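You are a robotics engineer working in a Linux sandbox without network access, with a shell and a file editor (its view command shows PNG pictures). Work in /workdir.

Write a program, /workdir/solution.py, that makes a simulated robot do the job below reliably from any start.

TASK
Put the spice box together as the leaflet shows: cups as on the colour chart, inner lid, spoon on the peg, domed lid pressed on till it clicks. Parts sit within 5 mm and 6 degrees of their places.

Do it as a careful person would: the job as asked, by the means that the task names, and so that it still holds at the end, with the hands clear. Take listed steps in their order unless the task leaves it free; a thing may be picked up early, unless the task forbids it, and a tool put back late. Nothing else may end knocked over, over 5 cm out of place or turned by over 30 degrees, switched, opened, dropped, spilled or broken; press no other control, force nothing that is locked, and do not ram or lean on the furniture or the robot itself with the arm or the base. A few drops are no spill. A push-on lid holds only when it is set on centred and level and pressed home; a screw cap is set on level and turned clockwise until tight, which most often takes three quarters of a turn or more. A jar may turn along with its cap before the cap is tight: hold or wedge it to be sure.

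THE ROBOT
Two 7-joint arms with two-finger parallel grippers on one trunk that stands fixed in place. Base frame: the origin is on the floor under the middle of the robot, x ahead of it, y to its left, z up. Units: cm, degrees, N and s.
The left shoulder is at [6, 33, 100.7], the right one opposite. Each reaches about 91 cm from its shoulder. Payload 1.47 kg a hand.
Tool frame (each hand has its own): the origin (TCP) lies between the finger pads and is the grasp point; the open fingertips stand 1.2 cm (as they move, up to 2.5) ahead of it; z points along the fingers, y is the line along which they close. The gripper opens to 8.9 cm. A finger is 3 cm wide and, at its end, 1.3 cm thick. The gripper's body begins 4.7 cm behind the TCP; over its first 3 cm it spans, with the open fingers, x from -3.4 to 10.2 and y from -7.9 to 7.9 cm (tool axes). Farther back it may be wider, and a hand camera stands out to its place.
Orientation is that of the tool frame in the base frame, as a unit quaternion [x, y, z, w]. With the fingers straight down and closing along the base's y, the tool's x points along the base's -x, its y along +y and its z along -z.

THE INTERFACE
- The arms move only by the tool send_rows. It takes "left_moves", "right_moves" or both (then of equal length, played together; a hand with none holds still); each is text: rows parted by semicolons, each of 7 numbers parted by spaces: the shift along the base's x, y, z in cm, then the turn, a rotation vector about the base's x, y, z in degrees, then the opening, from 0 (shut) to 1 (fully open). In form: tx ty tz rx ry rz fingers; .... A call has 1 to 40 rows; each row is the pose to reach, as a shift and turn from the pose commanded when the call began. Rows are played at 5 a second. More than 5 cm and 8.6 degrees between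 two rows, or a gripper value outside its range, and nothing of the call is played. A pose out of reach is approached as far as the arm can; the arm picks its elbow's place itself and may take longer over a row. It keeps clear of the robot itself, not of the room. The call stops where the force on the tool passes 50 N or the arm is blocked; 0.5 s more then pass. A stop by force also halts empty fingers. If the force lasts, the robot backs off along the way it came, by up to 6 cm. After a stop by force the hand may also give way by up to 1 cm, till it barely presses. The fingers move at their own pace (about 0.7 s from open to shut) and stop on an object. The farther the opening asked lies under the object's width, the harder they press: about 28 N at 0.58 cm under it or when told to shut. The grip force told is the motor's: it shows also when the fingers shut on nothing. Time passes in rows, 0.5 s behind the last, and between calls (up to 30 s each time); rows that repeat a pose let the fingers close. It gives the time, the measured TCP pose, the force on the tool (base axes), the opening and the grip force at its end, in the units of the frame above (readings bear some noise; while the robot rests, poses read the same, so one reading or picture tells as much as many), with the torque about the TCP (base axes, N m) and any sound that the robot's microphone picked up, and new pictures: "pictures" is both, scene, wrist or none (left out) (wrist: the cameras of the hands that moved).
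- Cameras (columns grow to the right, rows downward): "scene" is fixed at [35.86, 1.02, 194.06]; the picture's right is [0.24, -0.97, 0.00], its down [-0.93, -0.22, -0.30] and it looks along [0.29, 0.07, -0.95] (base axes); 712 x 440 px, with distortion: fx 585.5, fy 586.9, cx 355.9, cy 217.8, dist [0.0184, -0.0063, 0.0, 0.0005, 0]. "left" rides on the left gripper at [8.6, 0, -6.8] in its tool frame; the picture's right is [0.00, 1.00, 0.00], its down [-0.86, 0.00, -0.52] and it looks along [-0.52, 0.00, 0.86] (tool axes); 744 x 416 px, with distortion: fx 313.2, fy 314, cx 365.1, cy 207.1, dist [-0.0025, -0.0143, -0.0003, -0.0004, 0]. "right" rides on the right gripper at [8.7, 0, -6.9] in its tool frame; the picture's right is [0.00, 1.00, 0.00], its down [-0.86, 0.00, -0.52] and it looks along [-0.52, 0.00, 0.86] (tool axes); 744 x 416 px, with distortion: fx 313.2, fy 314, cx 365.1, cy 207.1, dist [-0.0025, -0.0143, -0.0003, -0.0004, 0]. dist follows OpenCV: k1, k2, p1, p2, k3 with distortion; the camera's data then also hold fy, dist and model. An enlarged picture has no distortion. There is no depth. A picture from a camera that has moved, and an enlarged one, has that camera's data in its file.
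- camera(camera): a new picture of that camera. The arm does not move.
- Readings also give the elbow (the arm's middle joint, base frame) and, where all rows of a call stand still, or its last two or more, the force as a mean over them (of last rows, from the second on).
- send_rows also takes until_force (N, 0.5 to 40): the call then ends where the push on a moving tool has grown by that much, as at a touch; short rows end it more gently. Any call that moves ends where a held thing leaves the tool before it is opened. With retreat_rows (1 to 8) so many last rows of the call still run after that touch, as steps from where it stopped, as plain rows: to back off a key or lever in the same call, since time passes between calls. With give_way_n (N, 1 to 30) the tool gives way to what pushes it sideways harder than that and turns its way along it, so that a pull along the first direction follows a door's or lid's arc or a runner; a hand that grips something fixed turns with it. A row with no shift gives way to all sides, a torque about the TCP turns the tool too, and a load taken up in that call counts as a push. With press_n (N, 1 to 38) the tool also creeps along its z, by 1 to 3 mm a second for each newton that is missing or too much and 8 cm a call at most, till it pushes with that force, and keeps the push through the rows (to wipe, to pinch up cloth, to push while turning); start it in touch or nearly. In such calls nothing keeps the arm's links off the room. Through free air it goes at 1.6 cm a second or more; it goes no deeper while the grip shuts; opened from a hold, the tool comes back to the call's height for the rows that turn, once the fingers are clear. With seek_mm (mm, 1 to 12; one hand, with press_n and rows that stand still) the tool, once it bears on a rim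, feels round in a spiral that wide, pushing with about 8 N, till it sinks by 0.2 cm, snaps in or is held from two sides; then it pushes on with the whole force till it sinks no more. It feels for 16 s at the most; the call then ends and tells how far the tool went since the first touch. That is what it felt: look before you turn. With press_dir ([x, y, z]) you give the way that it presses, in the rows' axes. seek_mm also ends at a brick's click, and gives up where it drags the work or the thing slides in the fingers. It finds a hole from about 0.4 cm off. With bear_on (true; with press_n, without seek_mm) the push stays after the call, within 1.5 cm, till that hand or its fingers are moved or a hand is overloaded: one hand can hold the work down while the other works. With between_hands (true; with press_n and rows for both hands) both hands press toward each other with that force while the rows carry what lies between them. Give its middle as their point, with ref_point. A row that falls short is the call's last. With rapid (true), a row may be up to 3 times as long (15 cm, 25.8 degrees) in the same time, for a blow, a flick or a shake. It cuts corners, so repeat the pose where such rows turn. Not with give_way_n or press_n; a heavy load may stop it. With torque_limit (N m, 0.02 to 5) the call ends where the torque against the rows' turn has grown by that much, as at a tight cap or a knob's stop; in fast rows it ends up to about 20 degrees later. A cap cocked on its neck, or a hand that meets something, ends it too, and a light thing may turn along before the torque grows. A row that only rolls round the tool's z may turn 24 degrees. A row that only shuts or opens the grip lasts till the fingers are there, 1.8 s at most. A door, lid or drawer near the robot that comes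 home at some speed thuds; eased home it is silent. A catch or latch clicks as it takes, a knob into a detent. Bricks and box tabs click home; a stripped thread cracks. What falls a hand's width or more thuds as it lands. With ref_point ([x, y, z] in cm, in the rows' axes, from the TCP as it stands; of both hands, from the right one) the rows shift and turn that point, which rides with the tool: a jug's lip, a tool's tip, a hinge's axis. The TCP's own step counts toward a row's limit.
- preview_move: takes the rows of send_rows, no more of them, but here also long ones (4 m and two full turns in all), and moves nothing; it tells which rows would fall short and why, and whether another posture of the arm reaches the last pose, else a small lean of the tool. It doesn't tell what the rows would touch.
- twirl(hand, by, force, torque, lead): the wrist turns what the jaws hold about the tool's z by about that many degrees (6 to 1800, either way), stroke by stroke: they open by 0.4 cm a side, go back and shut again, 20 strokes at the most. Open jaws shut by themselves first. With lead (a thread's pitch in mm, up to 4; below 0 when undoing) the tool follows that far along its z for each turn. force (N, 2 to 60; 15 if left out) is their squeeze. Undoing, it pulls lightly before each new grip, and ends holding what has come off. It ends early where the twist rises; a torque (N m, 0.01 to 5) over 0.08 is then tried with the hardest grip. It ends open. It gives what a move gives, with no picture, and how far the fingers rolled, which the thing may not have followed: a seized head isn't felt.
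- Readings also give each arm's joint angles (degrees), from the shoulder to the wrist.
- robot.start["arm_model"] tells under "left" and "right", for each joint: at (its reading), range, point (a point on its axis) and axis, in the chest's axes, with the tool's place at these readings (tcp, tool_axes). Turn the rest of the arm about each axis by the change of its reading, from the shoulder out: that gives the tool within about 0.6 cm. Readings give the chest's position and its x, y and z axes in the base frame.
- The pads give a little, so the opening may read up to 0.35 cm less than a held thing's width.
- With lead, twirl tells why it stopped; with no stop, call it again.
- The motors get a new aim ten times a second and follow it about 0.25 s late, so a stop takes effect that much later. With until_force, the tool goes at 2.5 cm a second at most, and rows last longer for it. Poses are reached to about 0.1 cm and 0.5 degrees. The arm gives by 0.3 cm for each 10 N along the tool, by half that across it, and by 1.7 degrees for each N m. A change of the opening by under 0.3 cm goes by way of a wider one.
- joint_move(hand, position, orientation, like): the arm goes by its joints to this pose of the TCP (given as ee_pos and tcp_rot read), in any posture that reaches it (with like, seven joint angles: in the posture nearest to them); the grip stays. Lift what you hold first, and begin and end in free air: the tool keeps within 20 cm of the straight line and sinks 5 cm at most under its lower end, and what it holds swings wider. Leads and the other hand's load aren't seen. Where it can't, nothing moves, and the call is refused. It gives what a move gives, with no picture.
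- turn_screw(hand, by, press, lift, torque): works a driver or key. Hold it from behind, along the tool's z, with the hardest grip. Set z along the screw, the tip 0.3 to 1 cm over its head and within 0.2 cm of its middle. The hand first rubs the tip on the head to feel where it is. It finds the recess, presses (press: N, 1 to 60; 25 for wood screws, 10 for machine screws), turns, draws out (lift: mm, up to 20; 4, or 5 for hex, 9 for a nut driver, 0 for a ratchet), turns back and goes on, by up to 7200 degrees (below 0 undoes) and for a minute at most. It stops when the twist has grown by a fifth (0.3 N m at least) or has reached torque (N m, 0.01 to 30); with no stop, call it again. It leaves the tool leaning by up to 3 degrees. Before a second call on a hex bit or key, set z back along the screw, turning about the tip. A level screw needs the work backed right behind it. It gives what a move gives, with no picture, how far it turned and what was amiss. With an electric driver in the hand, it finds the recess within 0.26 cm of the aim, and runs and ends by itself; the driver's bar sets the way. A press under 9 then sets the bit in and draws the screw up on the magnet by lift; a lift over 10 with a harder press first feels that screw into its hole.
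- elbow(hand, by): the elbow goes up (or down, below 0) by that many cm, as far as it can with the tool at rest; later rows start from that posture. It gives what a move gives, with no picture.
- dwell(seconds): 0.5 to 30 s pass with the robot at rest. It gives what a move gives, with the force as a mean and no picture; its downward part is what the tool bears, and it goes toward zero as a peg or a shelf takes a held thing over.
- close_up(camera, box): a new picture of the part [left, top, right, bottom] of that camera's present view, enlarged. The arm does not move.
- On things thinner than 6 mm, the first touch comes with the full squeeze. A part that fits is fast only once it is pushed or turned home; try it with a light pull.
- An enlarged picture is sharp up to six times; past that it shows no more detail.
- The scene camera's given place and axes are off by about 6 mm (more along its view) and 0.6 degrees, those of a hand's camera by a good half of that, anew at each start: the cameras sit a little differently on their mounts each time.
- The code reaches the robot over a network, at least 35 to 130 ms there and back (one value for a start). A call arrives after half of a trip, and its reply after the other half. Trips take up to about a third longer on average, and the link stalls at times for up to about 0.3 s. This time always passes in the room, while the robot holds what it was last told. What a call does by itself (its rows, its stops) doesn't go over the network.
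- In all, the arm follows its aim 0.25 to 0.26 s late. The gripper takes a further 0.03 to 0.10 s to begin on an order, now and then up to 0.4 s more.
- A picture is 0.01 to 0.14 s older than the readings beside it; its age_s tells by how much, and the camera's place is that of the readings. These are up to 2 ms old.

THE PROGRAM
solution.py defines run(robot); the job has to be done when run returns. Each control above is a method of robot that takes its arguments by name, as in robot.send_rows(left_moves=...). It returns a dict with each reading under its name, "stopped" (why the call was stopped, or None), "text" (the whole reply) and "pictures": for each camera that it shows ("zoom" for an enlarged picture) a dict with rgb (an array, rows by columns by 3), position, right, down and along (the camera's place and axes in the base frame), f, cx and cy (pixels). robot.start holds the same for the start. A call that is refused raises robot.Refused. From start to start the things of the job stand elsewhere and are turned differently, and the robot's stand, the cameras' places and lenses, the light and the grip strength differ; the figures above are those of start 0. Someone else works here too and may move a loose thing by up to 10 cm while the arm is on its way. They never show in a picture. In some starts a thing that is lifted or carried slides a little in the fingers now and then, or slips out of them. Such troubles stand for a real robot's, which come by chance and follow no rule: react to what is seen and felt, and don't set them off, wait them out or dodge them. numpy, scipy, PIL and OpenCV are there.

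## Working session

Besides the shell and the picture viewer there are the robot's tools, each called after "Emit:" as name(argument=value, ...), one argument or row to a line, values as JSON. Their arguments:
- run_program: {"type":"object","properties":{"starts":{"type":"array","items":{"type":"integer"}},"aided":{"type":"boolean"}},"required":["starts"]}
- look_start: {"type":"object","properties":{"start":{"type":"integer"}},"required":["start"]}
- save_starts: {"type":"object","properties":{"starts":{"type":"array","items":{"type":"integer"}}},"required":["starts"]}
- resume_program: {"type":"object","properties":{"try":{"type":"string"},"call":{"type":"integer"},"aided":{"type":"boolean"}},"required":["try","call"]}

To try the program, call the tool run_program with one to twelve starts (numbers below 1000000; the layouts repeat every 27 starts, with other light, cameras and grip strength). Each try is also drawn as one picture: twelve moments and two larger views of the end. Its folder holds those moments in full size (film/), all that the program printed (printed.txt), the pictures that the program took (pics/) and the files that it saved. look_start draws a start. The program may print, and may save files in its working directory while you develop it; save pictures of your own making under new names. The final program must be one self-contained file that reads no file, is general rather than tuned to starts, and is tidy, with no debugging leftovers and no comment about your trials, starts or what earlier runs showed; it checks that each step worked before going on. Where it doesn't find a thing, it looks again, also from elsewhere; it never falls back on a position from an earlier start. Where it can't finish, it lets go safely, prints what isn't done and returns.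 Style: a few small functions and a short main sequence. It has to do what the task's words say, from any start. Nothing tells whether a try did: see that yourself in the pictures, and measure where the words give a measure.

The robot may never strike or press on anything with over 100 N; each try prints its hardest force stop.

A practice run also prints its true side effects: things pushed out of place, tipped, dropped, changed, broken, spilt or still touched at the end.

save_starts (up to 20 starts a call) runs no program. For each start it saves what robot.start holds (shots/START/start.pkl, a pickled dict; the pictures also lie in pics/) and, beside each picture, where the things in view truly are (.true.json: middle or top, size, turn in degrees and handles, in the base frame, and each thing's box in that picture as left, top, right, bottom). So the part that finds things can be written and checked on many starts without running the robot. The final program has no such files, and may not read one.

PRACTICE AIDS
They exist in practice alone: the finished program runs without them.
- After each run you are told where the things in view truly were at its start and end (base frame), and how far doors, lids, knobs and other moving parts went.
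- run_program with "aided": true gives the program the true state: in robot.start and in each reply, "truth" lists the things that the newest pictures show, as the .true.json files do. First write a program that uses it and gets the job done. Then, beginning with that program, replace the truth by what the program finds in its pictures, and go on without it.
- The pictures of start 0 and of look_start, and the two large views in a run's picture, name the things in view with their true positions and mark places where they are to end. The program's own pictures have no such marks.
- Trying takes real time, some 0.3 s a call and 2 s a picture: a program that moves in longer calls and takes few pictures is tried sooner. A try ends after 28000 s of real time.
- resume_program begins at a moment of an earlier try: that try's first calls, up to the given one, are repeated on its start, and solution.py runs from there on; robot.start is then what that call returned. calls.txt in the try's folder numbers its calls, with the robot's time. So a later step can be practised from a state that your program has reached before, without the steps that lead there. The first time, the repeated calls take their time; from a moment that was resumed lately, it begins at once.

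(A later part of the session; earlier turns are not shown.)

```bash
cd /workdir && sed -n 1,480p solution.py
```

```text
"""Puts the spice box together: cups by the colour chart, inner lid, spoon on the peg, domed lid.

The left hand sets the cups, the right hand the rest; each sees with its own camera.
Lengths are in cm, angles in degrees. A pose is [x, y, z, heading, lean, tilt]: the camera side of
the hand faces along the heading, and the fingers lean that way and tilt sideways from straight down.
"""
from collections import namedtuple
from contextlib import suppress
from functools import partial, reduce
from itertools import product

import cv2
import numpy as np
from scipy import ndimage, optimize
from scipy.spatial.transform import Rotation

TABLE = 74.0
BOX_FLOOR, BOX_RIM, BOX_RADIUS = TABLE + 0.4, TABLE + 5.2, 8.1
CUP_HEIGHT, CUP_RADIUS = 3.4, 2.53
CUP_TOPS = BOX_FLOOR + CUP_HEIGHT
LID_TOP, PEG_TOP, PEG_RADIUS = CUP_TOPS + 0.3, CUP_TOPS + 2.3, 0.45
SPOON_HEIGHT, SPOON_RADIUS, SPOON_HOLE, SPOON_LENGTH = 0.9, 1.15, 0.7, 5.4

# The chart, in the leaflet's order: each cup's direction and distance from the middle of the box.
CHART = {'green': (120, 5.4), 'white': (60, 5.4), 'red': (0, 5.4), 'black': (-60, 5.4),
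         'blue': (-120, 5.4), 'pink': (180, 5.4), 'yellow': (0, 0)}
SPOON_DIRECTION = -90
# The logarithms of red / green, blue / green and brightness / the picture's brightness.
TINTS = {'green': (-1.0, -0.6, -1.3), 'white': (0.06, -0.13, -0.2), 'red': (1.45, -0.16, -1.3),
         'black': (0.05, -0.04, -1.7), 'blue': (-0.62, 0.68, -1.1), 'pink': (0.77, 0.18, -0.35),
         'yellow': (0.28, -1.9, -0.8)}
BRASS, STEEL = (0.35, -1.0, 0.2), (0.1, -0.15, 0.1)

# A grip's depth below the part's top, the opening to come with, and the widths that mean it holds.
Grip = namedtuple('Grip', 'depth opening widths')
PEG_GRIP, RING_GRIP = Grip(1.8, 3.2, (0.8, 1.6)), Grip(0.72, 3.8, (1.9, 2.6))
KNOB_GRIP, WALL_GRIP = Grip(2.1, 4.8, (2.1, 3.1)), Grip(1.8, 1.9, (0.55, 1.6))
ROUND_GRIP, END_GRIP = Grip(3.5, 6.4, (4.4, 5.6)), Grip(1.9, 4.4, (2.6, 4.0))

# A round part: its radius, how far its centre lies over its underside and under its top, its grip,
# and the rings that it is known by: radius, height, the faces that show it, what to look for, weight.
Part = namedtuple('Part', 'name radius below above grip rings')
CUP = Part('cup', 2.6, 1.7, 1.7, WALL_GRIP, [
    (2.55, 1.7, 'top side', 'edge', 1), (2.6, 1.0, 'side', 'edge', 1), (2.6, -0.6, 'side', 'edge', 1),
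    (2.5, -1.3, 'base', 'edge', 1), (1.8, 1.7, 'top', 'paint', 1), (2.6, 0.2, 'side', 'paint', 3),
    (1.8, -1.7, 'base', 'paint', -0.5), (2.6, -1.1, 'side', 'paint', -1), (2.6, 1.4, 'side', 'paint', -1)])
INNER_LID = Part('inner lid', 7.75, 0.3, 2.0, PEG_GRIP, [
    (7.8, 0, 'top', 'edge', 1), (7.3, 0, 'top', 'paint', 0.7), (4, 0, 'top', 'paint', 0.5),
    (8.3, 0, 'top', 'paint', -0.5), (0.5, 2.0, 'top', 'edge', 0.3)])
DOME = Part('domed lid', 8.22, 1.4, 3.9, KNOB_GRIP, [
    (8.25, 0, 'top', 'edge', 1), (1.3, 2.7, 'top', 'edge', 0.5), (0.8, 2.7, 'top', 'paint', 0.7),
    (1.9, 2.4, 'top', 'paint', -0.5)])
SEATS = {INNER_LID.name: LID_TOP, DOME.name: BOX_RIM + 0.4}

FULL_OPENING = 8.9
FINGERTIP_ROW = 256
AREA_MIDDLE, AREA_SPAN = (71, 8), (23, 62)
SWEEP = [(68, 18), (58, 32), (80, 28), (58, 2), (78, -2), (68, 48)]
RIGHTING_HEADING = -55
UP = np.array([0, 0, 1.0, 0, 0, 0])
FLIP = Rotation.from_euler('x', 180, degrees=True)
CHANCE = np.random.default_rng(0)


class Trouble(Exception):
    """A step did not work."""


def direction(angle):
    angle = np.radians(angle)
    return np.stack([np.cos(angle), np.sin(angle), 0 * angle], -1)


def azimuth(vector):
    return np.degrees(np.arctan2(vector[1], vector[0]))


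def wrap(angle):
    return (angle + 180) % 360 - 180


def unit(vectors):
    return vectors / np.linalg.norm(vectors, axis=-1, keepdims=True)


def apart(a, b):
    return np.linalg.norm(a[..., :2] - b[..., :2], axis=-1)


def at_height(place, z):
    """The same point or pose at another height."""
    return np.r_[place[:2], z, place[3:]]


def shifted(pose, vector):
    return np.r_[pose[:3] + vector, pose[3:]]


def attitude(heading, lean, tilt=0):
    angles = np.stack(np.broadcast_arrays(heading, tilt, -lean), -1)
    return Rotation.from_euler('ZXY', angles, degrees=True) * FLIP


def as_pose(position, turn):
    heading, tilt, pitch = (turn * FLIP).as_euler('ZXY', degrees=True)
    return np.r_[position, heading, -pitch, tilt]


RAYS = direction(np.arange(360.0))


# ---------------------------------------------------------------- seeing

class View:
    """A picture and its camera, corrected by the mount's shift and turn in camera axes."""

    def __init__(self, picture, mount):
        axes = np.array([picture['right'], picture['down'], picture['along']])
        self.picture, self.rgb = picture, picture['rgb'].astype(np.float32)
        self.place = picture['position'] + mount[:3] @ axes
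        self.axes = Rotation.from_rotvec(mount[3:], degrees=True).as_matrix() @ axes

    def pixels(self, points):
        lens = self.picture
        x, y, z = np.moveaxis((points - self.place) @ self.axes.T, -1, 0)
        x, y = x / np.maximum(z, 1), y / np.maximum(z, 1)
        k1, k2, p1, p2, k3 = lens.get('dist', np.zeros(5))
        r2 = np.minimum(x * x + y * y, 3)
        scale = 1 + r2 * (k1 + r2 * (k2 + r2 * k3))
        column = lens['cx'] + lens['f'] * (x * scale + 2 * p1 * x * y + p2 * (r2 + 2 * x * x))
        row = lens['cy'] + lens.get('fy', lens['f']) * (y * scale + 2 * p2 * x * y + p1 * (r2 + 2 * y * y))
        return column.astype(np.float32), row.astype(np.float32)

    def colours(self, points):
        """The colours at a two-dimensional array of points; NaN outside the picture."""
        return np.maximum(cv2.remap(self.rgb, *self.pixels(points), cv2.INTER_CUBIC, borderValue=[np.nan] * 3), 0)

    def tints(self, rgb):
        red, green, blue = shade = np.moveaxis(np.log(rgb + 10), -1, 0)
        return np.stack([red - green, blue - green, shade.mean(0) - np.log(np.median(self.rgb) + 10)], -1)

    def pixel_size(self, point):
        return np.linalg.norm(point - self.place) / self.picture['f']

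    def onto(self, points, z):
        """Where the lines of sight to the points meet the height z."""
        sight = points - self.place
        return self.place + sight * (z - self.place[2]) / sight[..., 2:]


def edge_field(rgb, blur):
    """Edges as complex numbers: up to 1 long by their strength, and turned by twice their normal's angle."""
    shade = np.log(rgb + 20)
    down, right = (ndimage.gaussian_filter(shade, (blur, blur, 0), order) for order in ((1, 0, 0), (0, 1, 0)))
    edges = np.nan_to_num((down + 1j * right) ** 2).sum(-1)
    return edges / (abs(edges) + 0.002 / blur ** 2)


def level_grid(near, span, cell):
    steps = np.arange(-span, span, cell)
    return near + np.stack(np.broadcast_arrays(steps[:, None], steps, 0), -1)


def ring_scores(view, near, radius, span, cell):
    """A level grid round near, and for each cell how well a circle about it follows edges."""
    grid = level_grid(near, span, cell)
    edges = edge_field(view.colours(grid), 0.8)
    cells = np.arange(-int(radius / cell) - 4, int(radius / cell) + 5)
    spokes = cells[:, None] + 1j * cells + 1e-9
    band = np.exp(-((abs(spokes) - radius / cell) / 1.4) ** 2)
    ring = band / band.sum() * (spokes / abs(spokes)) ** 2
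    return grid, sum(cv2.filter2D(part(edges).astype(np.float32), -1, part(ring), borderType=cv2.BORDER_CONSTANT)
                     for part in (np.real, np.imag))


def peaks(grid, scores, least):
    """The local maxima over the working area as (score, place), best first."""
    in_area = (abs(grid[..., :2] - AREA_MIDDLE) < AREA_SPAN).all(-1)
    chosen = (scores == ndimage.maximum_filter(scores, 9)) & (scores > least) & in_area
    return sorted(zip(scores[chosen], grid[chosen]), key=lambda peak: -peak[0])


def trace(view, centre, radius):
    """Fits the bright rim near a level circle: the share of it seen, and its centre in space by its size."""
    offsets = np.arange(-0.6, 0.61, 0.015)
    design = np.c_[RAYS[1::3, :2], np.ones(120)]
    blur = max(0.9 * view.pixel_size(centre), 0.05) / 0.015
    size = radius
    for window in (0.3, 0.2, 0.12, 0.1):
        rgb = view.colours(centre + (size + offsets)[:, None, None] * RAYS)
        shade = np.log(rgb.reshape(len(offsets), 120, -1).mean(-1) + 40)
        ridge = np.nan_to_num(-ndimage.gaussian_filter1d(shade, blur, 0, 2) * blur ** 2)
        ridge[abs(offsets) > window] = 0
        line, weights = offsets[ridge.argmax(0)], np.tanh(ridge.max(0) / 0.03)
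        fit = optimize.least_squares(lambda x: (design @ x - line) * weights, np.zeros(3),
                                     loss='cauchy', f_scale=0.03).x
        centre, size = centre + [fit[0], fit[1], 0], size + fit[2]
    share = np.mean(weights * (abs(design @ fit - line) < 0.06))
    return share, view.place + (centre - view.place) * radius / size


def find_circles(view, near, span, radius, heights):
    """The level circles of this radius at about the heights, as (share seen, centre), clearest first."""
    found = [trace(view, guess, radius) for z in heights
             for _, guess in peaks(*ring_scores(view, at_height(near, z), radius, span + radius, 0.15), 0.45)[:2]]
    return sorted(found, key=lambda circle: -circle[0])


def find_box(view, near, span):
    for share, centre in find_circles(view, near, span, BOX_RADIUS, BOX_RIM + np.array([-0.7, 0, 0.7])):
        if share > 0.6:
            return centre
    return None


def is_brass(view, centre):
    rgb = view.colours(centre + np.arange(2.5, 6)[:, None, None] * RAYS[::4])
    return view.tints(np.nanpercentile(rgb, 30, axis=(0, 1)))[1] < BRASS[1] / 2


def find_lid(lid, view, near, span):
    """The centre of the lid's outline, if it lies level on the table or sits in its place."""
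    levels = TABLE + lid.below, SEATS[lid.name]
    for (share, centre), z in product(find_circles(view, near, span, lid.radius, levels), levels):
        if share > 0.35 and abs(centre[2] - z) < 0.028 * (view.place[2] - z):
            if is_brass(view, centre) == (lid is INNER_LID):
                return view.onto(centre, z)
    return None


def find_peg(view, box):
    for _, guess in peaks(*ring_scores(view, at_height(box, PEG_TOP), PEG_RADIUS + 0.1, 1.5, 0.04), 0.3)[:1]:
        share, centre = trace(view, guess, PEG_RADIUS)
        if share > 0.5:
            return view.onto(centre, PEG_TOP)
    raise Trouble('the peg is not to be seen')


def cup_colour(view, centre):
    """The misfit and the name of the colour inside a rim, from its darker pixels so that glare counts less."""
    rgb = view.colours(centre + np.array([1.2, 1.6, 2.0, 2.2, 2.3, CUP_RADIUS])[:, None, None] * RAYS[::4])
    tint = view.tints(np.nanpercentile(rgb[:5], 18, axis=(0, 1)))
    misfit, colour = min((np.linalg.norm((tint - TINTS[colour]) * [strict, strict, 0.7]), colour)
                         for colour in TINTS for strict in [4 if colour in ('white', 'black') else 1])
    # A cup's steel base looks white too, but has no bright rim.
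    has_rim = np.mean(rgb[5].sum(-1) > 1.05 * rgb[3].sum(-1)) > 0.25
    return misfit, colour if has_rim or colour != 'white' else 'upturned'


def find_cups(view, near, span, box):
    """The middles of the rims of the upright cups, by colour; only a close view tells their height."""
    found = []
    scores = ring_scores(view, at_height(near, CUP_TOPS - 0.2), CUP_RADIUS, span + CUP_RADIUS, 0.15)
    for score, guess in peaks(*scores, 0.42)[:10]:
        share, centre = trace(view, guess, CUP_RADIUS)
        level = CUP_TOPS if apart(guess, box) < BOX_RADIUS else TABLE + CUP_HEIGHT
        distance = view.place[2] - level
        stands = score + share > 1.2 and abs(centre[2] - level) < 0.045 * distance
        if (stands or distance > 30 and score + share > 1) and all(apart(guess, other) > 4 for _, other in found):
            found.append((cup_colour(view, centre), view.onto(centre, level)))
    return {colour: rim for (_, colour), rim in sorted(found, key=lambda cup: cup[0], reverse=True)}


def find_spoon(box, view, near, span):
    """The top of the spoon's ring and the direction of its bowl, on the table or on the inner lid."""
    found = []
    for base in (TABLE, LID_TOP):
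        level = at_height(near[:3], base + SPOON_HEIGHT)
        cell = max(0.06, view.pixel_size(level))
        grid, ends = ring_scores(view, level, SPOON_RADIUS, span + 7, cell)
        holes = ring_scores(view, level, SPOON_HOLE, span + 7, cell)[1]
        rings, bowls = peaks(grid, (ends + holes) / 2, 0.3)[:8], peaks(grid, ends, 0.3)[:12]
        for (ring_score, ring), (bowl_score, bowl) in product(rings, bowls):
            if abs(apart(ring, bowl) - SPOON_LENGTH) < 0.3 and (apart(ring, box) < BOX_RADIUS) == (base > TABLE):
                found.append((2 * ring_score + bowl_score, np.r_[ring, azimuth(bowl - ring)]))
    return max(found, key=lambda spoon: spoon[0])[1] if found else None


def resting_height(part, rise):
    """The height of a part's centre on the table, when its axis has this upward component."""
    return TABLE + part.radius * np.sqrt(1 - np.clip(rise, -1, 1) ** 2) + part.below * abs(rise)


def room(points, box, cups):
    """How far the points are from the box's wall and from the cups that have their rims there."""
    gaps = [np.maximum(abs(apart(points, box) - BOX_RADIUS) - 0.1, points[:, 2] - BOX_RIM)]
    return np.min(gaps + [np.maximum(apart(points, cup) - CUP.radius, points[:, 2] - cup[2]) for cup in cups], 0)


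def settle(part, guesses, box, cups):
    """Rests each guess [centre, axis] on what is under it; leaves out cups that overlap things or just stand."""
    guesses[:, 3:] = unit(guesses[:, 3:])
    lowest = resting_height(part, guesses[:, 5])
    propped = (apart(guesses, box) < BOX_RADIUS) | (room(guesses[:, :3] * [1, 1, 0], box, cups) < part.radius)
    guesses[:, 2] = np.clip(guesses[:, 2], lowest, lowest + propped * (BOX_RIM - TABLE))
    stands = (guesses[:, 5] > 0.5) & (guesses[:, 2] < TABLE + 3)
    return guesses[~stands & (room(guesses, box, cups) > 1.2)] if part is CUP else guesses


def tint_gap(a, b):
    return np.linalg.norm((a - b) * [1, 1, 0.4], axis=-1)


def find_things(view, near):
    """The places where something of about a cup's size stands out from the table."""
    grid = level_grid(at_height(near, TABLE + 2.5), 25, 0.5)
    tints = view.tints(view.colours(grid))
    odd = 1.0 * (tint_gap(tints, np.nanmedian(tints, (0, 1))) > 0.15)
    blobs = peaks(grid, ndimage.gaussian_filter(odd, 3) - ndimage.gaussian_filter(odd, 8), 0.22)
    return [place for _, place in blobs if view.pixels(place)[1] < FINGERTIP_ROW]


def evidence(view, tint, blur):
    """The picture's edges and its pixels of this tint, in shade or lit; nothing at the borders and fingers."""
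    tints = view.tints(view.rgb)
    lit, table = np.multiply(tint, [0.75, 0.75, 1]) + [0, 0, 1.1], np.median(tints, (0, 1))
    gaps = [tint_gap(tints, sample) for sample in (tint, lit, table, table - [0, 0, 0.35], STEEL)]
    paint = ndimage.gaussian_filter(1.0 * (np.min(gaps[:2], 0) < np.minimum(np.min(gaps[2:], 0), 0.6)), blur)
    valid = np.zeros(paint.shape)
    valid[1:FINGERTIP_ROW, 1:-1] = valid[1:-20, 260:470] = 1
    return {'edge': valid * edge_field(view.rgb, blur), 'paint': valid * paint}


def likeness(view, fields, part, guesses):
    """How well a part's rings match the picture, for each guess [centre, axis]."""
    centres, axes = guesses[:, None, :3], guesses[:, None, 3:]
    across = unit(np.cross(axes, [0.6, 0.8, 0.3]))
    spokes = RAYS[::15, :1] * across + RAYS[::15, 1:2] * np.cross(axes, across)
    sight = unit(view.place - centres)
    facing = {'top': (sight * axes).sum(-1), 'side': (sight * spokes).sum(-1), 'base': -(sight * axes).sum(-1)}
    score = 0
    for radius, height, faces, look, weight in part.rings:
        shown = np.clip(reduce(np.maximum, [facing[face] for face in faces.split()]), 0, 1)
        column, row = view.pixels(centres + height * axes + radius * spokes)
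        match = ndimage.map_coordinates(fields[look], [row, column], order=0)
        if look == 'edge':
            tangent = np.roll(row + 1j * column, 1, 1) - np.roll(row + 1j * column, -1, 1) + 1e-6
            match, shown = -(match * tangent.conj() / tangent).real, np.minimum(4 * shown, 1)
        score += weight * (shown * (match - 0.3)).mean(1)
    return score


def fit_fallen(views, part, tint, near, span, box, cups):
    """The score and the [centre, axis] of the best match for a part that may lie any way."""
    count = 400 * span ** 2
    guesses = np.c_[near[:3] + CHANCE.uniform(-1, 1, (count, 3)) * [span, span, 6], CHANCE.normal(size=(count, 3))]
    guesses[:, 5] = CHANCE.choice([-30, -1, 0, 0, 0, 0, 1, 2, 30] if part is CUP else [3, 8], count)
    for blur, spreads in ((0.3, (0.8, 0.6, 0.45, 0.3)), (0.08, (0.2, 0.15, 0.1, 0.07, 0.05))):
        fields = [evidence(view, tint, 0.5 + blur / view.pixel_size(near[:3])) for view in views]
        for spread in spreads:
            guesses = settle(part, guesses, box, cups)
            scores = np.mean([likeness(*pair, part, guesses) for pair in zip(views, fields)], 0)
            ranked = guesses[np.argsort(-scores)]
            best = np.concatenate([ranked[ranked[:, 5].round() == up][:int(20 + 300 * spread)] for up in (-1, 0, 1)])
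            reversed_best = np.c_[best[:, :3] + 0.4 * best[:, 3:], -best[:, 3:]]
            noise = CHANCE.normal(0, spread, (12 * len(best), 6)) / np.repeat([1, part.radius], 3)
            guesses = np.r_[best, reversed_best, best.repeat(12, 0) + noise]
    return scores.max(), ranked[0]


def fit_mount(pictures, centres):
    """The mount error that makes all views of the box's rim agree, and the largest misfit left."""
    sights = []
    for picture, centre in zip(pictures, centres):
        view = View(picture, np.zeros(6))
        sights.append((centre + BOX_RADIUS * RAYS[::45] - view.place) @ view.axes.T)

    def misfits(guess):
        views = [View(picture, guess[:6]) for picture in pictures]
        rims = [view.onto(view.place + sight @ view.axes, BOX_RIM) for view, sight in zip(views, sights)]
        return np.r_[0.1 * guess[:6], apart(np.concatenate(rims), guess[6:]) - BOX_RADIUS]

    fit = optimize.least_squares(misfits, np.r_[np.zeros(6), centres[0][:2]])
    return fit.x[:6], abs(fit.fun[6:]).max()


# ---------------------------------------------------------------- moving

class Arm:
    def __init__(self, robot, side):
        self.robot, self.side, self.reading = robot, side, robot.start
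        self.mirror = np.array([1, 1 if side == 'left' else -1, 1])
        self.shoulder = self.mirror * [6, 33, 100.7]
        self.home = np.r_[self.mirror * [58, 45, 96], 0, 10, 0]
        self.opening = FULL_OPENING
        self.mount = np.zeros(6)
        self.let_go_at = self.home

    @property
    def turn(self):
        return Rotation.from_quat(self.reading[self.side + '_tcp_rot'])

    @property
    def pose(self):
        return as_pose(self.reading[self.side + '_ee_pos'], self.turn)

    @property
    def width(self):
        return self.reading[self.side + '_gripper_width']

    def bearing(self, point):
        return azimuth(point[:3] - self.shoulder)

    def reaches(self, poses):
        along = attitude(*poses.T[3:]).apply([0, 0, 1])
        wrist = poses[..., :3] - 24.7 * along - self.shoulder
        return np.hypot(np.linalg.norm(np.cross(wrist, along), axis=-1) - 7.6, (wrist * along).sum(-1)) < 63.8

    def short_of(self, goal):
        miss = goal - self.pose
        return np.linalg.norm(miss[:3]) > 1.5 or np.linalg.norm(miss[3:]) > 8

    def unfold(self):
        """Goes to the home pose in the posture that has the camera facing away from the robot."""
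        self.reading = self.robot.joint_move(hand=self.side, position=self.home[:3].tolist(),
                                             orientation=attitude(*self.home[3:]).as_quat().tolist(),
                                             like=[0, 3, 0, 117, 0, 50, 0])

    def play(self, rows, **options):
        text = ';'.join(' '.join('%.3f' % v for v in [*row, self.opening / FULL_OPENING]) for row in rows)
        self.reading = self.robot.send_rows(**{self.side + '_moves': text}, **options)
        return bool(self.reading['stopped'])

    def glide(self, goal, step, **options):
        """Moves in a line, starting and ending gently; tells whether it was stopped on the way."""
        start, change = self.pose, goal - self.pose
        count = int(max(np.linalg.norm(change[:3]) / step, np.linalg.norm(change[3:]) / 5)) + 2
        if count > 26:
            middle = start + change / 2
            return self.glide(middle, step, **options) or self.short_of(middle) or self.glide(goal, step, **options)
        shares = (1 - np.cos(np.linspace(0, np.pi, count + 1)[1:, None])) / 2
        turns = attitude(*(start + shares * change).T[3:]) * self.turn.inv()
        return self.play(np.c_[shares * change[:3], turns.as_rotvec(degrees=True)], **options)

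    def move(self, goal, step=2.5):
        if self.glide(goal, step) or self.short_of(goal):
            raise Trouble((self.reading['stopped'] or 'the arm fell short').partition(';')[0])

    def feel(self, goal, force=3):
        """Moves slowly and stops at a touch; tells whether there was one."""
        return self.glide(goal, 0.3, until_force=force)

    def rise(self, z):
        self.glide(at_height(self.pose, max(z, self.pose[2])), 1.2)

    def grip(self, opening):
        self.opening = opening
        self.play(np.zeros((2, 6)))

    def view(self):
        return View(self.robot.camera(camera=self.side)['pictures'][self.side], self.mount)

    def look(self, spot, distance, swing=0, lean=None):
        """A view from this distance with the spot in the middle of the picture."""
        heading = self.bearing(spot) + swing
        least = np.clip(apart(spot, self.shoulder) - 36, 12, 30) if lean is None else lean
        for lean in np.arange(least, 60, 2):
            camera_to_spot = attitude(heading, lean).apply([8.65 - 0.52 * distance, 0, 0.855 * distance - 6.85])
            pose = np.r_[at_height(spot[:3], BOX_RIM) - camera_to_spot, heading, lean, 0]
            if self.reaches(pose):
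                break
        self.opening = FULL_OPENING
        self.move(pose)
        return self.view()


def locate(arm, seen, name, find, distance):
    """Finds a thing in a close view: where it was last seen, else after wide views of the table."""
    sweep = [arm.mirror * [x, y, TABLE] for x, y in SWEEP]
    guess = seen.get(name)
    for _ in range(2 * len(sweep)):
        if guess is not None:
            found = find(arm.look(guess, distance), guess, 13)
            if found is not None and apart(found, guess) < 3:
                seen[name] = found
                return found
            guess = found
        elif sweep:
            spot = sweep.pop(0)
            guess = find(arm.look(spot, 35), spot, 30)
```

```bash
cd /workdir && sed -n 481,1000p solution.py
```

```text
    return None


def locate_fallen(arm, part, tint, box, cups):
    """The [centre, axis] of a part that lies any way: where the hand let go, in the box or where a thing shows."""
    def places():
        yield from ((arm.let_go_at[:3], 6), (box, 7))
        tried = list(cups)
        for spot in [arm.let_go_at[:3], *(arm.mirror * [x, y, TABLE] for x, y in SWEEP)] if part is CUP else []:
            for place in sorted(find_things(arm.look(spot, 35), spot), key=partial(apart, spot)):
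                on_cups_side = place[1] > -15 and apart(place, box) > BOX_RADIUS + 2
                if on_cups_side and all(apart(place, other) > 3 for other in tried):
                    tried.append(place)
                    yield place, 3

    for place, span in places():
        ahead, aside = direction(arm.bearing(place) + np.array([0, 90]))
        views = [arm.look(place - 4 * ahead + offset * aside, 18 + span / 2, lean=lean)
                 for offset, lean in ((0, 12), (10, 30), (-10, 30))]
        score, found = fit_fallen(views, part, tint, at_height(place, BOX_RIM - 1), span, box, cups)
        if score > 0.75:
            return found
    raise Trouble(f'the {part.name} is not to be seen')


def locate_box(arm, seen):
    def find(view, near, span):
        centre = find_box(view, near, span)
        return None if centre is None else view.onto(centre, BOX_RIM)

    if locate(arm, seen, 'box', find, 21) is None:
        raise Trouble('the box is not to be seen')
    return seen['box']


def calibrate(arm, seen):
    """Measures how the camera sits on the hand, from views of the box's rim."""
    box = locate_box(arm, seen)
    pictures, centres = [], []
    for aside, distance, swing, lean in ((0, 21, -45, 28), (-13, 29, 0, 30), (0, 21, 0, 8),
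                                         (13, 29, 0, 30), (0, 21, 45, 28), (0, 21, 0, 30)):
        spot = box + aside * direction(arm.bearing(box) + 90)
        picture = arm.look(spot, distance, swing, lean).picture
        centre = find_box(View(picture, np.zeros(6)), box, 4)
        if centre is not None:
            pictures.append(picture)
            centres.append(centre)
    mount, misfit = fit_mount(pictures, centres) if len(pictures) >= 5 else (None, np.inf)
    if misfit > 0.2:
        raise Trouble('the views of the box disagree')
    arm.mount = mount
    return True


# ---------------------------------------------------------------- handling

def grip_pose(top, heading, lean, depth, side=0):
    """The pose with the pads this deep below top: astride it, or on the cup's wall at that side."""
    slant = np.radians(max(lean, 0.1))
    behind, ahead = depth * np.tan(slant), min(depth / np.tan(slant), 3 * np.cos(slant))
    half_chord = (behind + ahead) / 2
    across = side * (1.2 + np.sqrt(2.5 ** 2 - half_chord ** 2) / 2)
    corner = top - [0, 0, depth] + (behind - half_chord) * direction(heading) + across * direction(heading + 90)
    return np.r_[corner - attitude(heading, lean).apply([-1.5, 0, 2.5]), heading, lean, 0]


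def finger_room(top, heading, side, box, others):
    """How far the finger outside a cup stays from the box's wall and from the other cups."""
    finger = np.array([top + out * direction(heading + 90 * side) + along * direction(heading)
                       for out in (2.7, 3.5, 4.5) for along in (-1.8, 0, 1.8)])
    from_wall = (apart(finger, box) - BOX_RADIUS) * np.sign(apart(top, box) - BOX_RADIUS) - 0.5
    return min([from_wall.min()] + [apart(finger, other).min() - 2.6 for other in others])


def plan(arm, ends, depth, sides=(0,)):
    """The poses to pick and to set down, with one lean and as upright as reach and room allow.

    Each end is the part's top there and a function from a side to the (cost, heading) choices.
    """
    plans = []
    for side in sides:
        choices = [sorted(options(side)) for _, options in ends]
        for lean in range(0, 52, 3):
            picks = []
            for (top, _), options in zip(ends, choices):
                poses = ((cost, grip_pose(top, heading, lean, depth(lean), side)) for cost, heading in options)
                picks.append(next((p for p in poses if arm.reaches(p[1]) and arm.reaches(p[1] + 6 * UP)), None))
            if None not in picks:
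                plans.append((lean + sum(cost for cost, _ in picks), [pose for _, pose in picks]))
    if not plans:
        raise Trouble('out of reach')
    return min(plans, key=lambda option: option[0])[1]


def ways_to_hold(part):
    """The grips and their poses for a part that stands upright with its centre at the origin."""
    for heading in range(0, 360, 10):
        for lean, side in product(range(0, 41, 5), (1, -1) if part is CUP else (0,)):
            yield part.grip, grip_pose(np.array([0, 0, part.above]), heading, lean, part.grip.depth, side)
        for shift in (-1.6, -0.8, 0, 0.8, 1.6) if part is CUP else []:
            for lean in range(-170, 181, 10):
                yield ROUND_GRIP, np.r_[attitude(heading, lean).apply([shift, 0, -1.2]), heading, lean, 0]
            for tilt in (-90, 90):
                yield END_GRIP, np.r_[attitude(heading, 0, tilt).apply([shift, 0, -3.3]), heading, 0, tilt]


def hand_room(pose, opening, box, cups):
    """How far the open fingers and the hand's body stay from the table, the box's wall and the cups."""
    profile = (2.2, 1.3), (1, 1.3), (0, 1.3), (-1.3, 1.3), (-2.3, 3.3)
    fingers = [(x, side * (opening / 2 + out), z) for z, thickness in profile
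               for x, side, out in product((-1.5, 0, 1.5), (-1, 1), np.arange(thickness, -0.1, -0.25))]
    body = list(product((-3.4, 0, 3.4, 7, 10.2), (-7.9, -4, 0, 4, 7.9), [-4.7]))
    points = pose[:3] + attitude(*pose[3:]).apply(fingers + body)
    return min(points[:, 2].min() - TABLE, room(points, box, cups).min())


def plan_righting(arm, part, found, spot, heading, box, cups):
    """The grip and the poses to pick a fallen part and to set it down at the spot, as upright as can be."""
    tipped = Rotation.align_vectors([found[3:]], [[0, 0, 1]])[0]
    plans = []
    for grip, hold in ways_to_hold(part):
        hand = tipped * attitude(*hold[3:])
        if hand.apply([0, 0, 1])[2] > -0.48:
            continue
        start, lean = as_pose(found[:3] + tipped.apply(hold[:3]), hand), np.clip(hold[4], 0, 65)
        turn = attitude(heading, lean) * attitude(*hold[3:]).inv()
        rise, swing = turn.apply([0, 0, 1])[2], abs(start[3] - arm.bearing(start))
        end = np.r_[at_height(spot, resting_height(part, rise)) + turn.apply(hold[:3]), heading, lean, 0]
        if swing < 150 and start[4] > -25 and arm.reaches(np.array([start, end, start + 8 * UP, end + 8 * UP])).all():
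            squeeze = max(0, 0.3 - hand_room(start, grip.opening, box, cups))
            off_middle = abs(attitude(*hold[3:]).inv().apply(hold[:3])[0]) * (grip is not part.grip)
            awkward = swing / 100 + abs(start[4]) / 40 + abs(start[5]) / 20 + off_middle / 2
            plans.append((25 * squeeze + 3 * (1 - rise) + awkward + CHANCE.uniform(0, 0.3), grip, start, end))
    if not plans:
        raise Trouble('out of reach')
    return min(plans, key=lambda option: option[0])[1:]


def pick(arm, pose, grip, way_out=UP[:3]):
    """Comes down in the plane between the fingers, feeling its way, and shuts them."""
    across = attitude(*pose[3:]).apply([0, 1, 0])
    way_out = unit(way_out - (way_out @ across) * across)
    above = shifted(pose, max(83 - pose[2], 4.5) * way_out)
    arm.opening = grip.opening
    arm.move(above)
    arm.feel(shifted(pose, min(grip.depth + 0.4, 3) * way_out))
    if arm.feel(pose) and arm.pose[2] > pose[2] + 0.3:
        raise Trouble('something is in the way of the fingers')
    arm.grip(0)
    if not grip.widths[0] < arm.width < grip.widths[1]:
        raise Trouble('the grip missed')


def check_hold(arm):
    if arm.width < 0.3:
        raise Trouble('the part slipped out')


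def carry(arm, pose):
    """Takes the held part up to the height of the pose, then over to it."""
    arm.rise(pose[2])
    check_hold(arm)
    arm.move(pose, 2)
    check_hold(arm)


def check_box(view, box):
    share, centre = trace(view, box, BOX_RADIUS)
    if share < 0.3 or apart(view.onto(centre, BOX_RIM), box) > 0.35:
        raise Trouble('the box has moved')


def lower(arm, pose, clear):
    """Lowers the part to the pose from clear above it; if it lands on an edge, tries a little aside."""
    for nudge in [np.zeros(3), *(0.22 * direction(pose[3] + np.array([0, 180, 90, 270, 45, 225, 135, 315])))]:
        aim = shifted(pose, nudge)
        arm.move(aim + (clear + 0.3) * UP, 0.6)
        arm.move(aim + clear * UP, 0.3)
        arm.feel(aim, 2.5)
        check_hold(arm)
        if arm.pose[2] < pose[2] + 0.6:
            return
        arm.rise(pose[2] + clear)
    raise Trouble('the part does not go in')


def transfer(arm, start, grip, put, way_out=UP[:3]):
    """Picks a part up and has put() set it down; if that fails, the part goes back. Ends clear of it."""
    lifted = False
    try:
        pick(arm, start, grip, way_out)
        lifted = True
        put()
    except Trouble:
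        if lifted and arm.width > 0.3:
            carry(arm, at_height(start, max(arm.pose[2] + 1, start[2] + 6.5)))
            arm.feel(start - 0.6 * UP)
        raise
    finally:
        arm.let_go_at = arm.pose
        arm.grip(grip.opening)
        arm.rise(max(arm.pose[2] + 3.5, 84))


# ---------------------------------------------------------------- the steps

def slot(box, colour):
    angle, distance = CHART[colour]
    return at_height(box + distance * direction(angle), CUP_TOPS)


def clearance(spots, box, others):
    """The gap between a cup at each spot and the box's wall or the nearest other cup."""
    return np.min([abs(apart(spots, box) - BOX_RADIUS) - 2.6] + [apart(spots, other) - 5.2 for other in others], 0)


def spare_spot(near, box, others):
    """A place on the table with room for a cup and for a leaning hand behind it."""
    def cost(spot):
        hand = spot - np.arange(0, 21, 4)[:, None] * direction(RIGHTING_HEADING)
        return apart(spot, near) / 30 - min(clearance(hand, box, others).min(), 7)

    spots = [np.array([x, y, TABLE]) for x, y in product(range(60, 73, 3), range(25, 56, 3))]
    return min((spot for spot in spots if apart(spot, box) > 12), key=cost)


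def move_cup(arm, cup, goal, box, others):
    """Pinches a cup's wall and sets it down at the goal."""
    def headings(top, others):
        return lambda side: [(abs(swing) / 20 + 60 * max(0, 0.3 - finger_room(top, aim, side, box, others)), aim)
                             for swing in range(-80, 81, 10) for aim in [arm.bearing(top) + swing]]

    # Between six neighbours there is no room for a finger: that cup is held high and let slide home.
    hemmed_in = sum(apart(goal, other) < 6 for other in others) > 4

    def depth(lean):
        return min(1.0 + 0.03 * lean, WALL_GRIP.depth) if hemmed_in else WALL_GRIP.depth

    ends = [(cup, headings(cup, others)), (goal, headings(goal, [] if hemmed_in else others))]
    start, end = plan(arm, ends, depth, (1, -1))
    spots = goal + np.r_[0.15 * RAYS[::30], 0.3 * RAYS[::30], np.zeros((1, 3))]
    entry = spots[np.argmax(np.minimum(clearance(spots, box, others), 0.5) - 0.2 * apart(spots, goal))]

    def put():
        lift = BOX_RIM + 0.8 + CUP_HEIGHT - goal[2]
        carry(arm, end + lift * UP)
        view = arm.view()
        if apart(goal, box) < BOX_RADIUS:
            check_box(view, box)
        expected = goal + arm.pose[:3] - end[:3]
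        share, held = trace(view, expected, CUP_RADIUS)
        if share < 0.25 or apart(held, expected) > 0.5:
            raise Trouble('the cup sits askew in the fingers')
        sag = max(expected[2] - held[2], 0)
        above = depth(end[4]) + 0.15 if hemmed_in else sag + 0.3
        lower(arm, shifted(end, entry - goal) + above * UP, lift + sag - above - 0.4)
        if not hemmed_in:
            arm.feel(end + above * UP)
            arm.feel(end - 0.3 * UP, 2)

    transfer(arm, start, WALL_GRIP, put)


def set_upright(arm, part, found, spot, heading, box, cups):
    """Takes a fallen part to a free spot and turns it toward upright; an upturned cup needs two goes."""
    grip, start, end = plan_righting(arm, part, found, spot, heading, box, cups)

    def put():
        carry(arm, at_height(end, 87))
        arm.move(end + 1.5 * UP, 1)
        arm.feel(end - UP)

    transfer(arm, start, grip, put, found[3:] if grip is part.grip else UP[:3])


def set_cup(arm, seen, colour, inside):
    """Brings one cup a step nearer to its place; true if it stands there."""
    def find(view, near, span):
        cups = find_cups(view, near, span, box)
        seen.update(cups)
        return cups.get(colour)

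    def others():
        return [seen[other] for other in CHART if other != colour and other in seen]

    box, goal = seen['box'], slot(seen['box'], colour)
    cup = locate(arm, seen, colour, find, 17)
    seen.update({other: rim for other, rim in inside.items() if other != colour})
    if cup is None:
        found = locate_fallen(arm, CUP, TINTS[colour], box, others())
        stands = find(arm.look(found, 17, swing=-20), found[:3], 3) is not None
        if not stands:
            seen[colour] = spare_spot(found, box, others())
            set_upright(arm, CUP, found, seen[colour], RIGHTING_HEADING, box, others())
        return False
    if apart(cup, goal) < 0.3:
        return True
    in_the_way = [other for other in CHART if other != colour and other in inside and apart(inside[other], goal) < 4.6]
    if in_the_way:
        colour, cup = in_the_way[0], inside[in_the_way[0]]
        goal = at_height(spare_spot(cup, box, others()), TABLE + CUP_HEIGHT)
    move_cup(arm, cup, goal, box, others())
    seen[colour] = goal
    return False


def set_cups(arm, seen):
    """Works on the next cup that is not in its place, the one last handled first; true once all are."""
    box = locate_box(arm, seen)
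    inside = find_cups(arm.view(), box, 6.5, box)
    seen.update(inside)
    astray = [colour for colour in CHART if colour not in inside or apart(inside[colour], slot(box, colour)) > 0.4]
    for colour in sorted(astray, key=lambda colour: colour != seen.get('last cup')):
        seen['last cup'] = colour
        if not set_cup(arm, seen, colour, inside):
            return False
    return True


def locate_lid(arm, seen, lid):
    """The lid's centre and whether it sits in its place; a lid that lies askew is first laid back."""
    centre = locate(arm, seen, lid.name, partial(find_lid, lid), 19)
    if centre is not None and centre[2] < BOX_FLOOR + lid.below:
        seen.setdefault(lid.name + ' at first', centre)
        return centre, False
    if centre is not None and apart(centre, locate_box(arm, seen)) < 0.4 and (lid is INNER_LID or 'click' in seen):
        return centre, True
    if lid.name + ' at first' not in seen:
        raise Trouble(f'the {lid.name} is not to be seen')
    found = locate_fallen(arm, lid, BRASS, seen['box'], [])
    seen[lid.name] = spot = seen[lid.name + ' at first']
    set_upright(arm, lid, found, spot, arm.bearing(spot), seen['box'], [])
    raise Trouble(f'the {lid.name} lay askew')


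def lid_poses(arm, lid, centre, box):
    tops = [centre + [0, 0, lid.above], at_height(box, SEATS[lid.name] + lid.above)]
    ends = [(top, lambda side, top=top: [(0, arm.bearing(top))]) for top in tops]
    return plan(arm, ends, lambda lean: lid.grip.depth)


def set_inner_lid(arm, seen):
    """Lays the inner lid on the cups, by its peg; true if it lies there."""
    centre, seated = locate_lid(arm, seen, INNER_LID)
    if seated:
        return True
    box = locate_box(arm, seen)
    start, end = lid_poses(arm, INNER_LID, centre, box)

    def put():
        carry(arm, end + 2.6 * UP)
        seen[INNER_LID.name] = box
        lower(arm, end - 0.2 * UP, 2.1)

    transfer(arm, start, PEG_GRIP, put)
    return False


def is_cramped(spoon, box):
    """Whether the spoon lies on the table too near the box for the fingers to come round its ring."""
    pose = grip_pose(spoon[:3], spoon[3], 0, RING_GRIP.depth)
    return spoon[2] < LID_TOP and hand_room(pose, RING_GRIP.opening, box, []) < 0.3


def brush_off(arm, place, box):
    """Pushes what lies or leans against the box's wall at this place away along it, with shut fingers."""
    angle = azimuth(place[:3] - box) + CHANCE.uniform(-15, 15)
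    outward, along = direction(angle + np.array([0, 90]))
    beside = np.r_[at_height(box + (BOX_RADIUS + 2) * outward, TABLE + 2.8), (angle + 60) % 180 - 60, 0, 0]
    arm.opening = 0
    arm.move(shifted(beside, 8 * (UP[:3] - along)))
    arm.feel(shifted(beside, -8 * along))
    arm.glide(shifted(beside, 7 * along), 1, until_force=8)


def spoon_poses(arm, spoon, goals):
    """The first goal in reach, and the poses for it; the handle passes between the fingers or nearly."""
    for goal in goals:
        ends = [(spoon[:3], spoon[3]), (goal, SPOON_DIRECTION)]
        swings = {hold: max(abs(wrap(yaw + hold - arm.bearing(top))) for top, yaw in ends)
                  for hold in (160, 180, 200, -20, 0, 20)}
        for hold in sorted((hold for hold in swings if swings[hold] < 125), key=swings.get):
            with suppress(Trouble):
                headings = [(top, lambda side, yaw=yaw: [(0, wrap(yaw + hold))]) for top, yaw in ends]
                return goal, *plan(arm, headings, lambda lean: RING_GRIP.depth)
    raise Trouble('out of reach')


def set_spoon(arm, seen):
    """Slips the spoon's ring over the peg; true if it lies there and points as on the leaflet."""
    if not set_inner_lid(arm, seen):
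        return False
    box = seen['box']
    peg = at_height(find_peg(arm.view(), box), LID_TOP + SPOON_HEIGHT)
    spoon = locate(arm, seen, 'spoon', partial(find_spoon, box), 17)
    if spoon is None or is_cramped(spoon, box):
        place = arm.let_go_at if spoon is None else spoon
        if 2 < apart(place, box) < BOX_RADIUS + 7:
            brush_off(arm, place, box)
        raise Trouble('the spoon does not lie free')
    if apart(spoon, peg) < 0.4 and abs(wrap(spoon[3] - SPOON_DIRECTION)) < 3:
        return True
    # A spoon that points the wrong way for the arm is first turned on the table.
    goal, start, end = spoon_poses(arm, spoon, [peg, seen.setdefault('spoon at first', spoon[:3])])

    def put():
        carry(arm, end + (peg[2] - goal[2] + 2.9) * UP)
        if goal is peg:
            check_box(arm.view(), box)
        lower(arm, end - 0.1 * UP, 2.5)
        seen['spoon'] = goal

    transfer(arm, start, RING_GRIP, put)
    return False


def set_dome(arm, seen):
    """Presses the domed lid on till it clicks; true if it sits home on the box."""
    centre, seated = locate_lid(arm, seen, DOME)
    if seated or not set_spoon(arm, seen):
        return seated
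    box = seen['box']
    start, end = lid_poses(arm, DOME, centre, box)

    def put():
        carry(arm, end + 2.8 * UP)
        arm.move(end + 1.6 * UP, 0.4)
        arm.move(end + 1.3 * UP, 0.3)
        arm.feel(end - 2.5 * UP, 33)
        sounds = arm.reading['text'].partition('heard:')[2]
        arm.move(arm.pose + 0.03 * max(arm.reading[arm.side + '_contact_force'][2], 0) * UP, 0.3)
        if 'snap' not in sounds and 'click' not in sounds:
            raise Trouble('the lid did not click')
        seen[DOME.name] = seen['click'] = box

    transfer(arm, start, KNOB_GRIP, put)
    return False


def achieve(step, arm, seen):
    """Repeats a step until it reports that its result is there."""
    failures = 0
    for _ in range(40):
        try:
            if step(arm, seen):
                return
            failures = 0
        except Trouble as trouble:
            failures += 1
            if failures > 6:
                raise
            print(f'Trying again: {trouble}.')
            arm.rise(88)
            if failures > 1:
                arm.unfold()
    raise Trouble('it does not come out right')


def run(robot):
    left, right = Arm(robot, 'left'), Arm(robot, 'right')
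    steps = [('setting up the right camera', calibrate, right), ('setting up the left camera', calibrate, left),
             ('the cups', set_cups, left), ('the inner lid', set_inner_lid, right),
             ('the spoon', set_spoon, right), ('the domed lid', set_dome, right)]
    seen, arm = {}, right
    try:
        left.unfold()
        right.unfold()
        while steps:
            _, step, arm = steps[0]
            achieve(step, arm, seen)
            steps.pop(0)
            if not steps or steps[0][2] is not arm:
                arm.glide(arm.home, 2.5)
        print('The spice box is put together.')
    except (Trouble, robot.Refused) as trouble:
        print(f'Stopped: {trouble}. Not done:', ', '.join(step[0] for step in steps))
        arm.rise(88)
        arm.glide(arm.home, 2.5)
```

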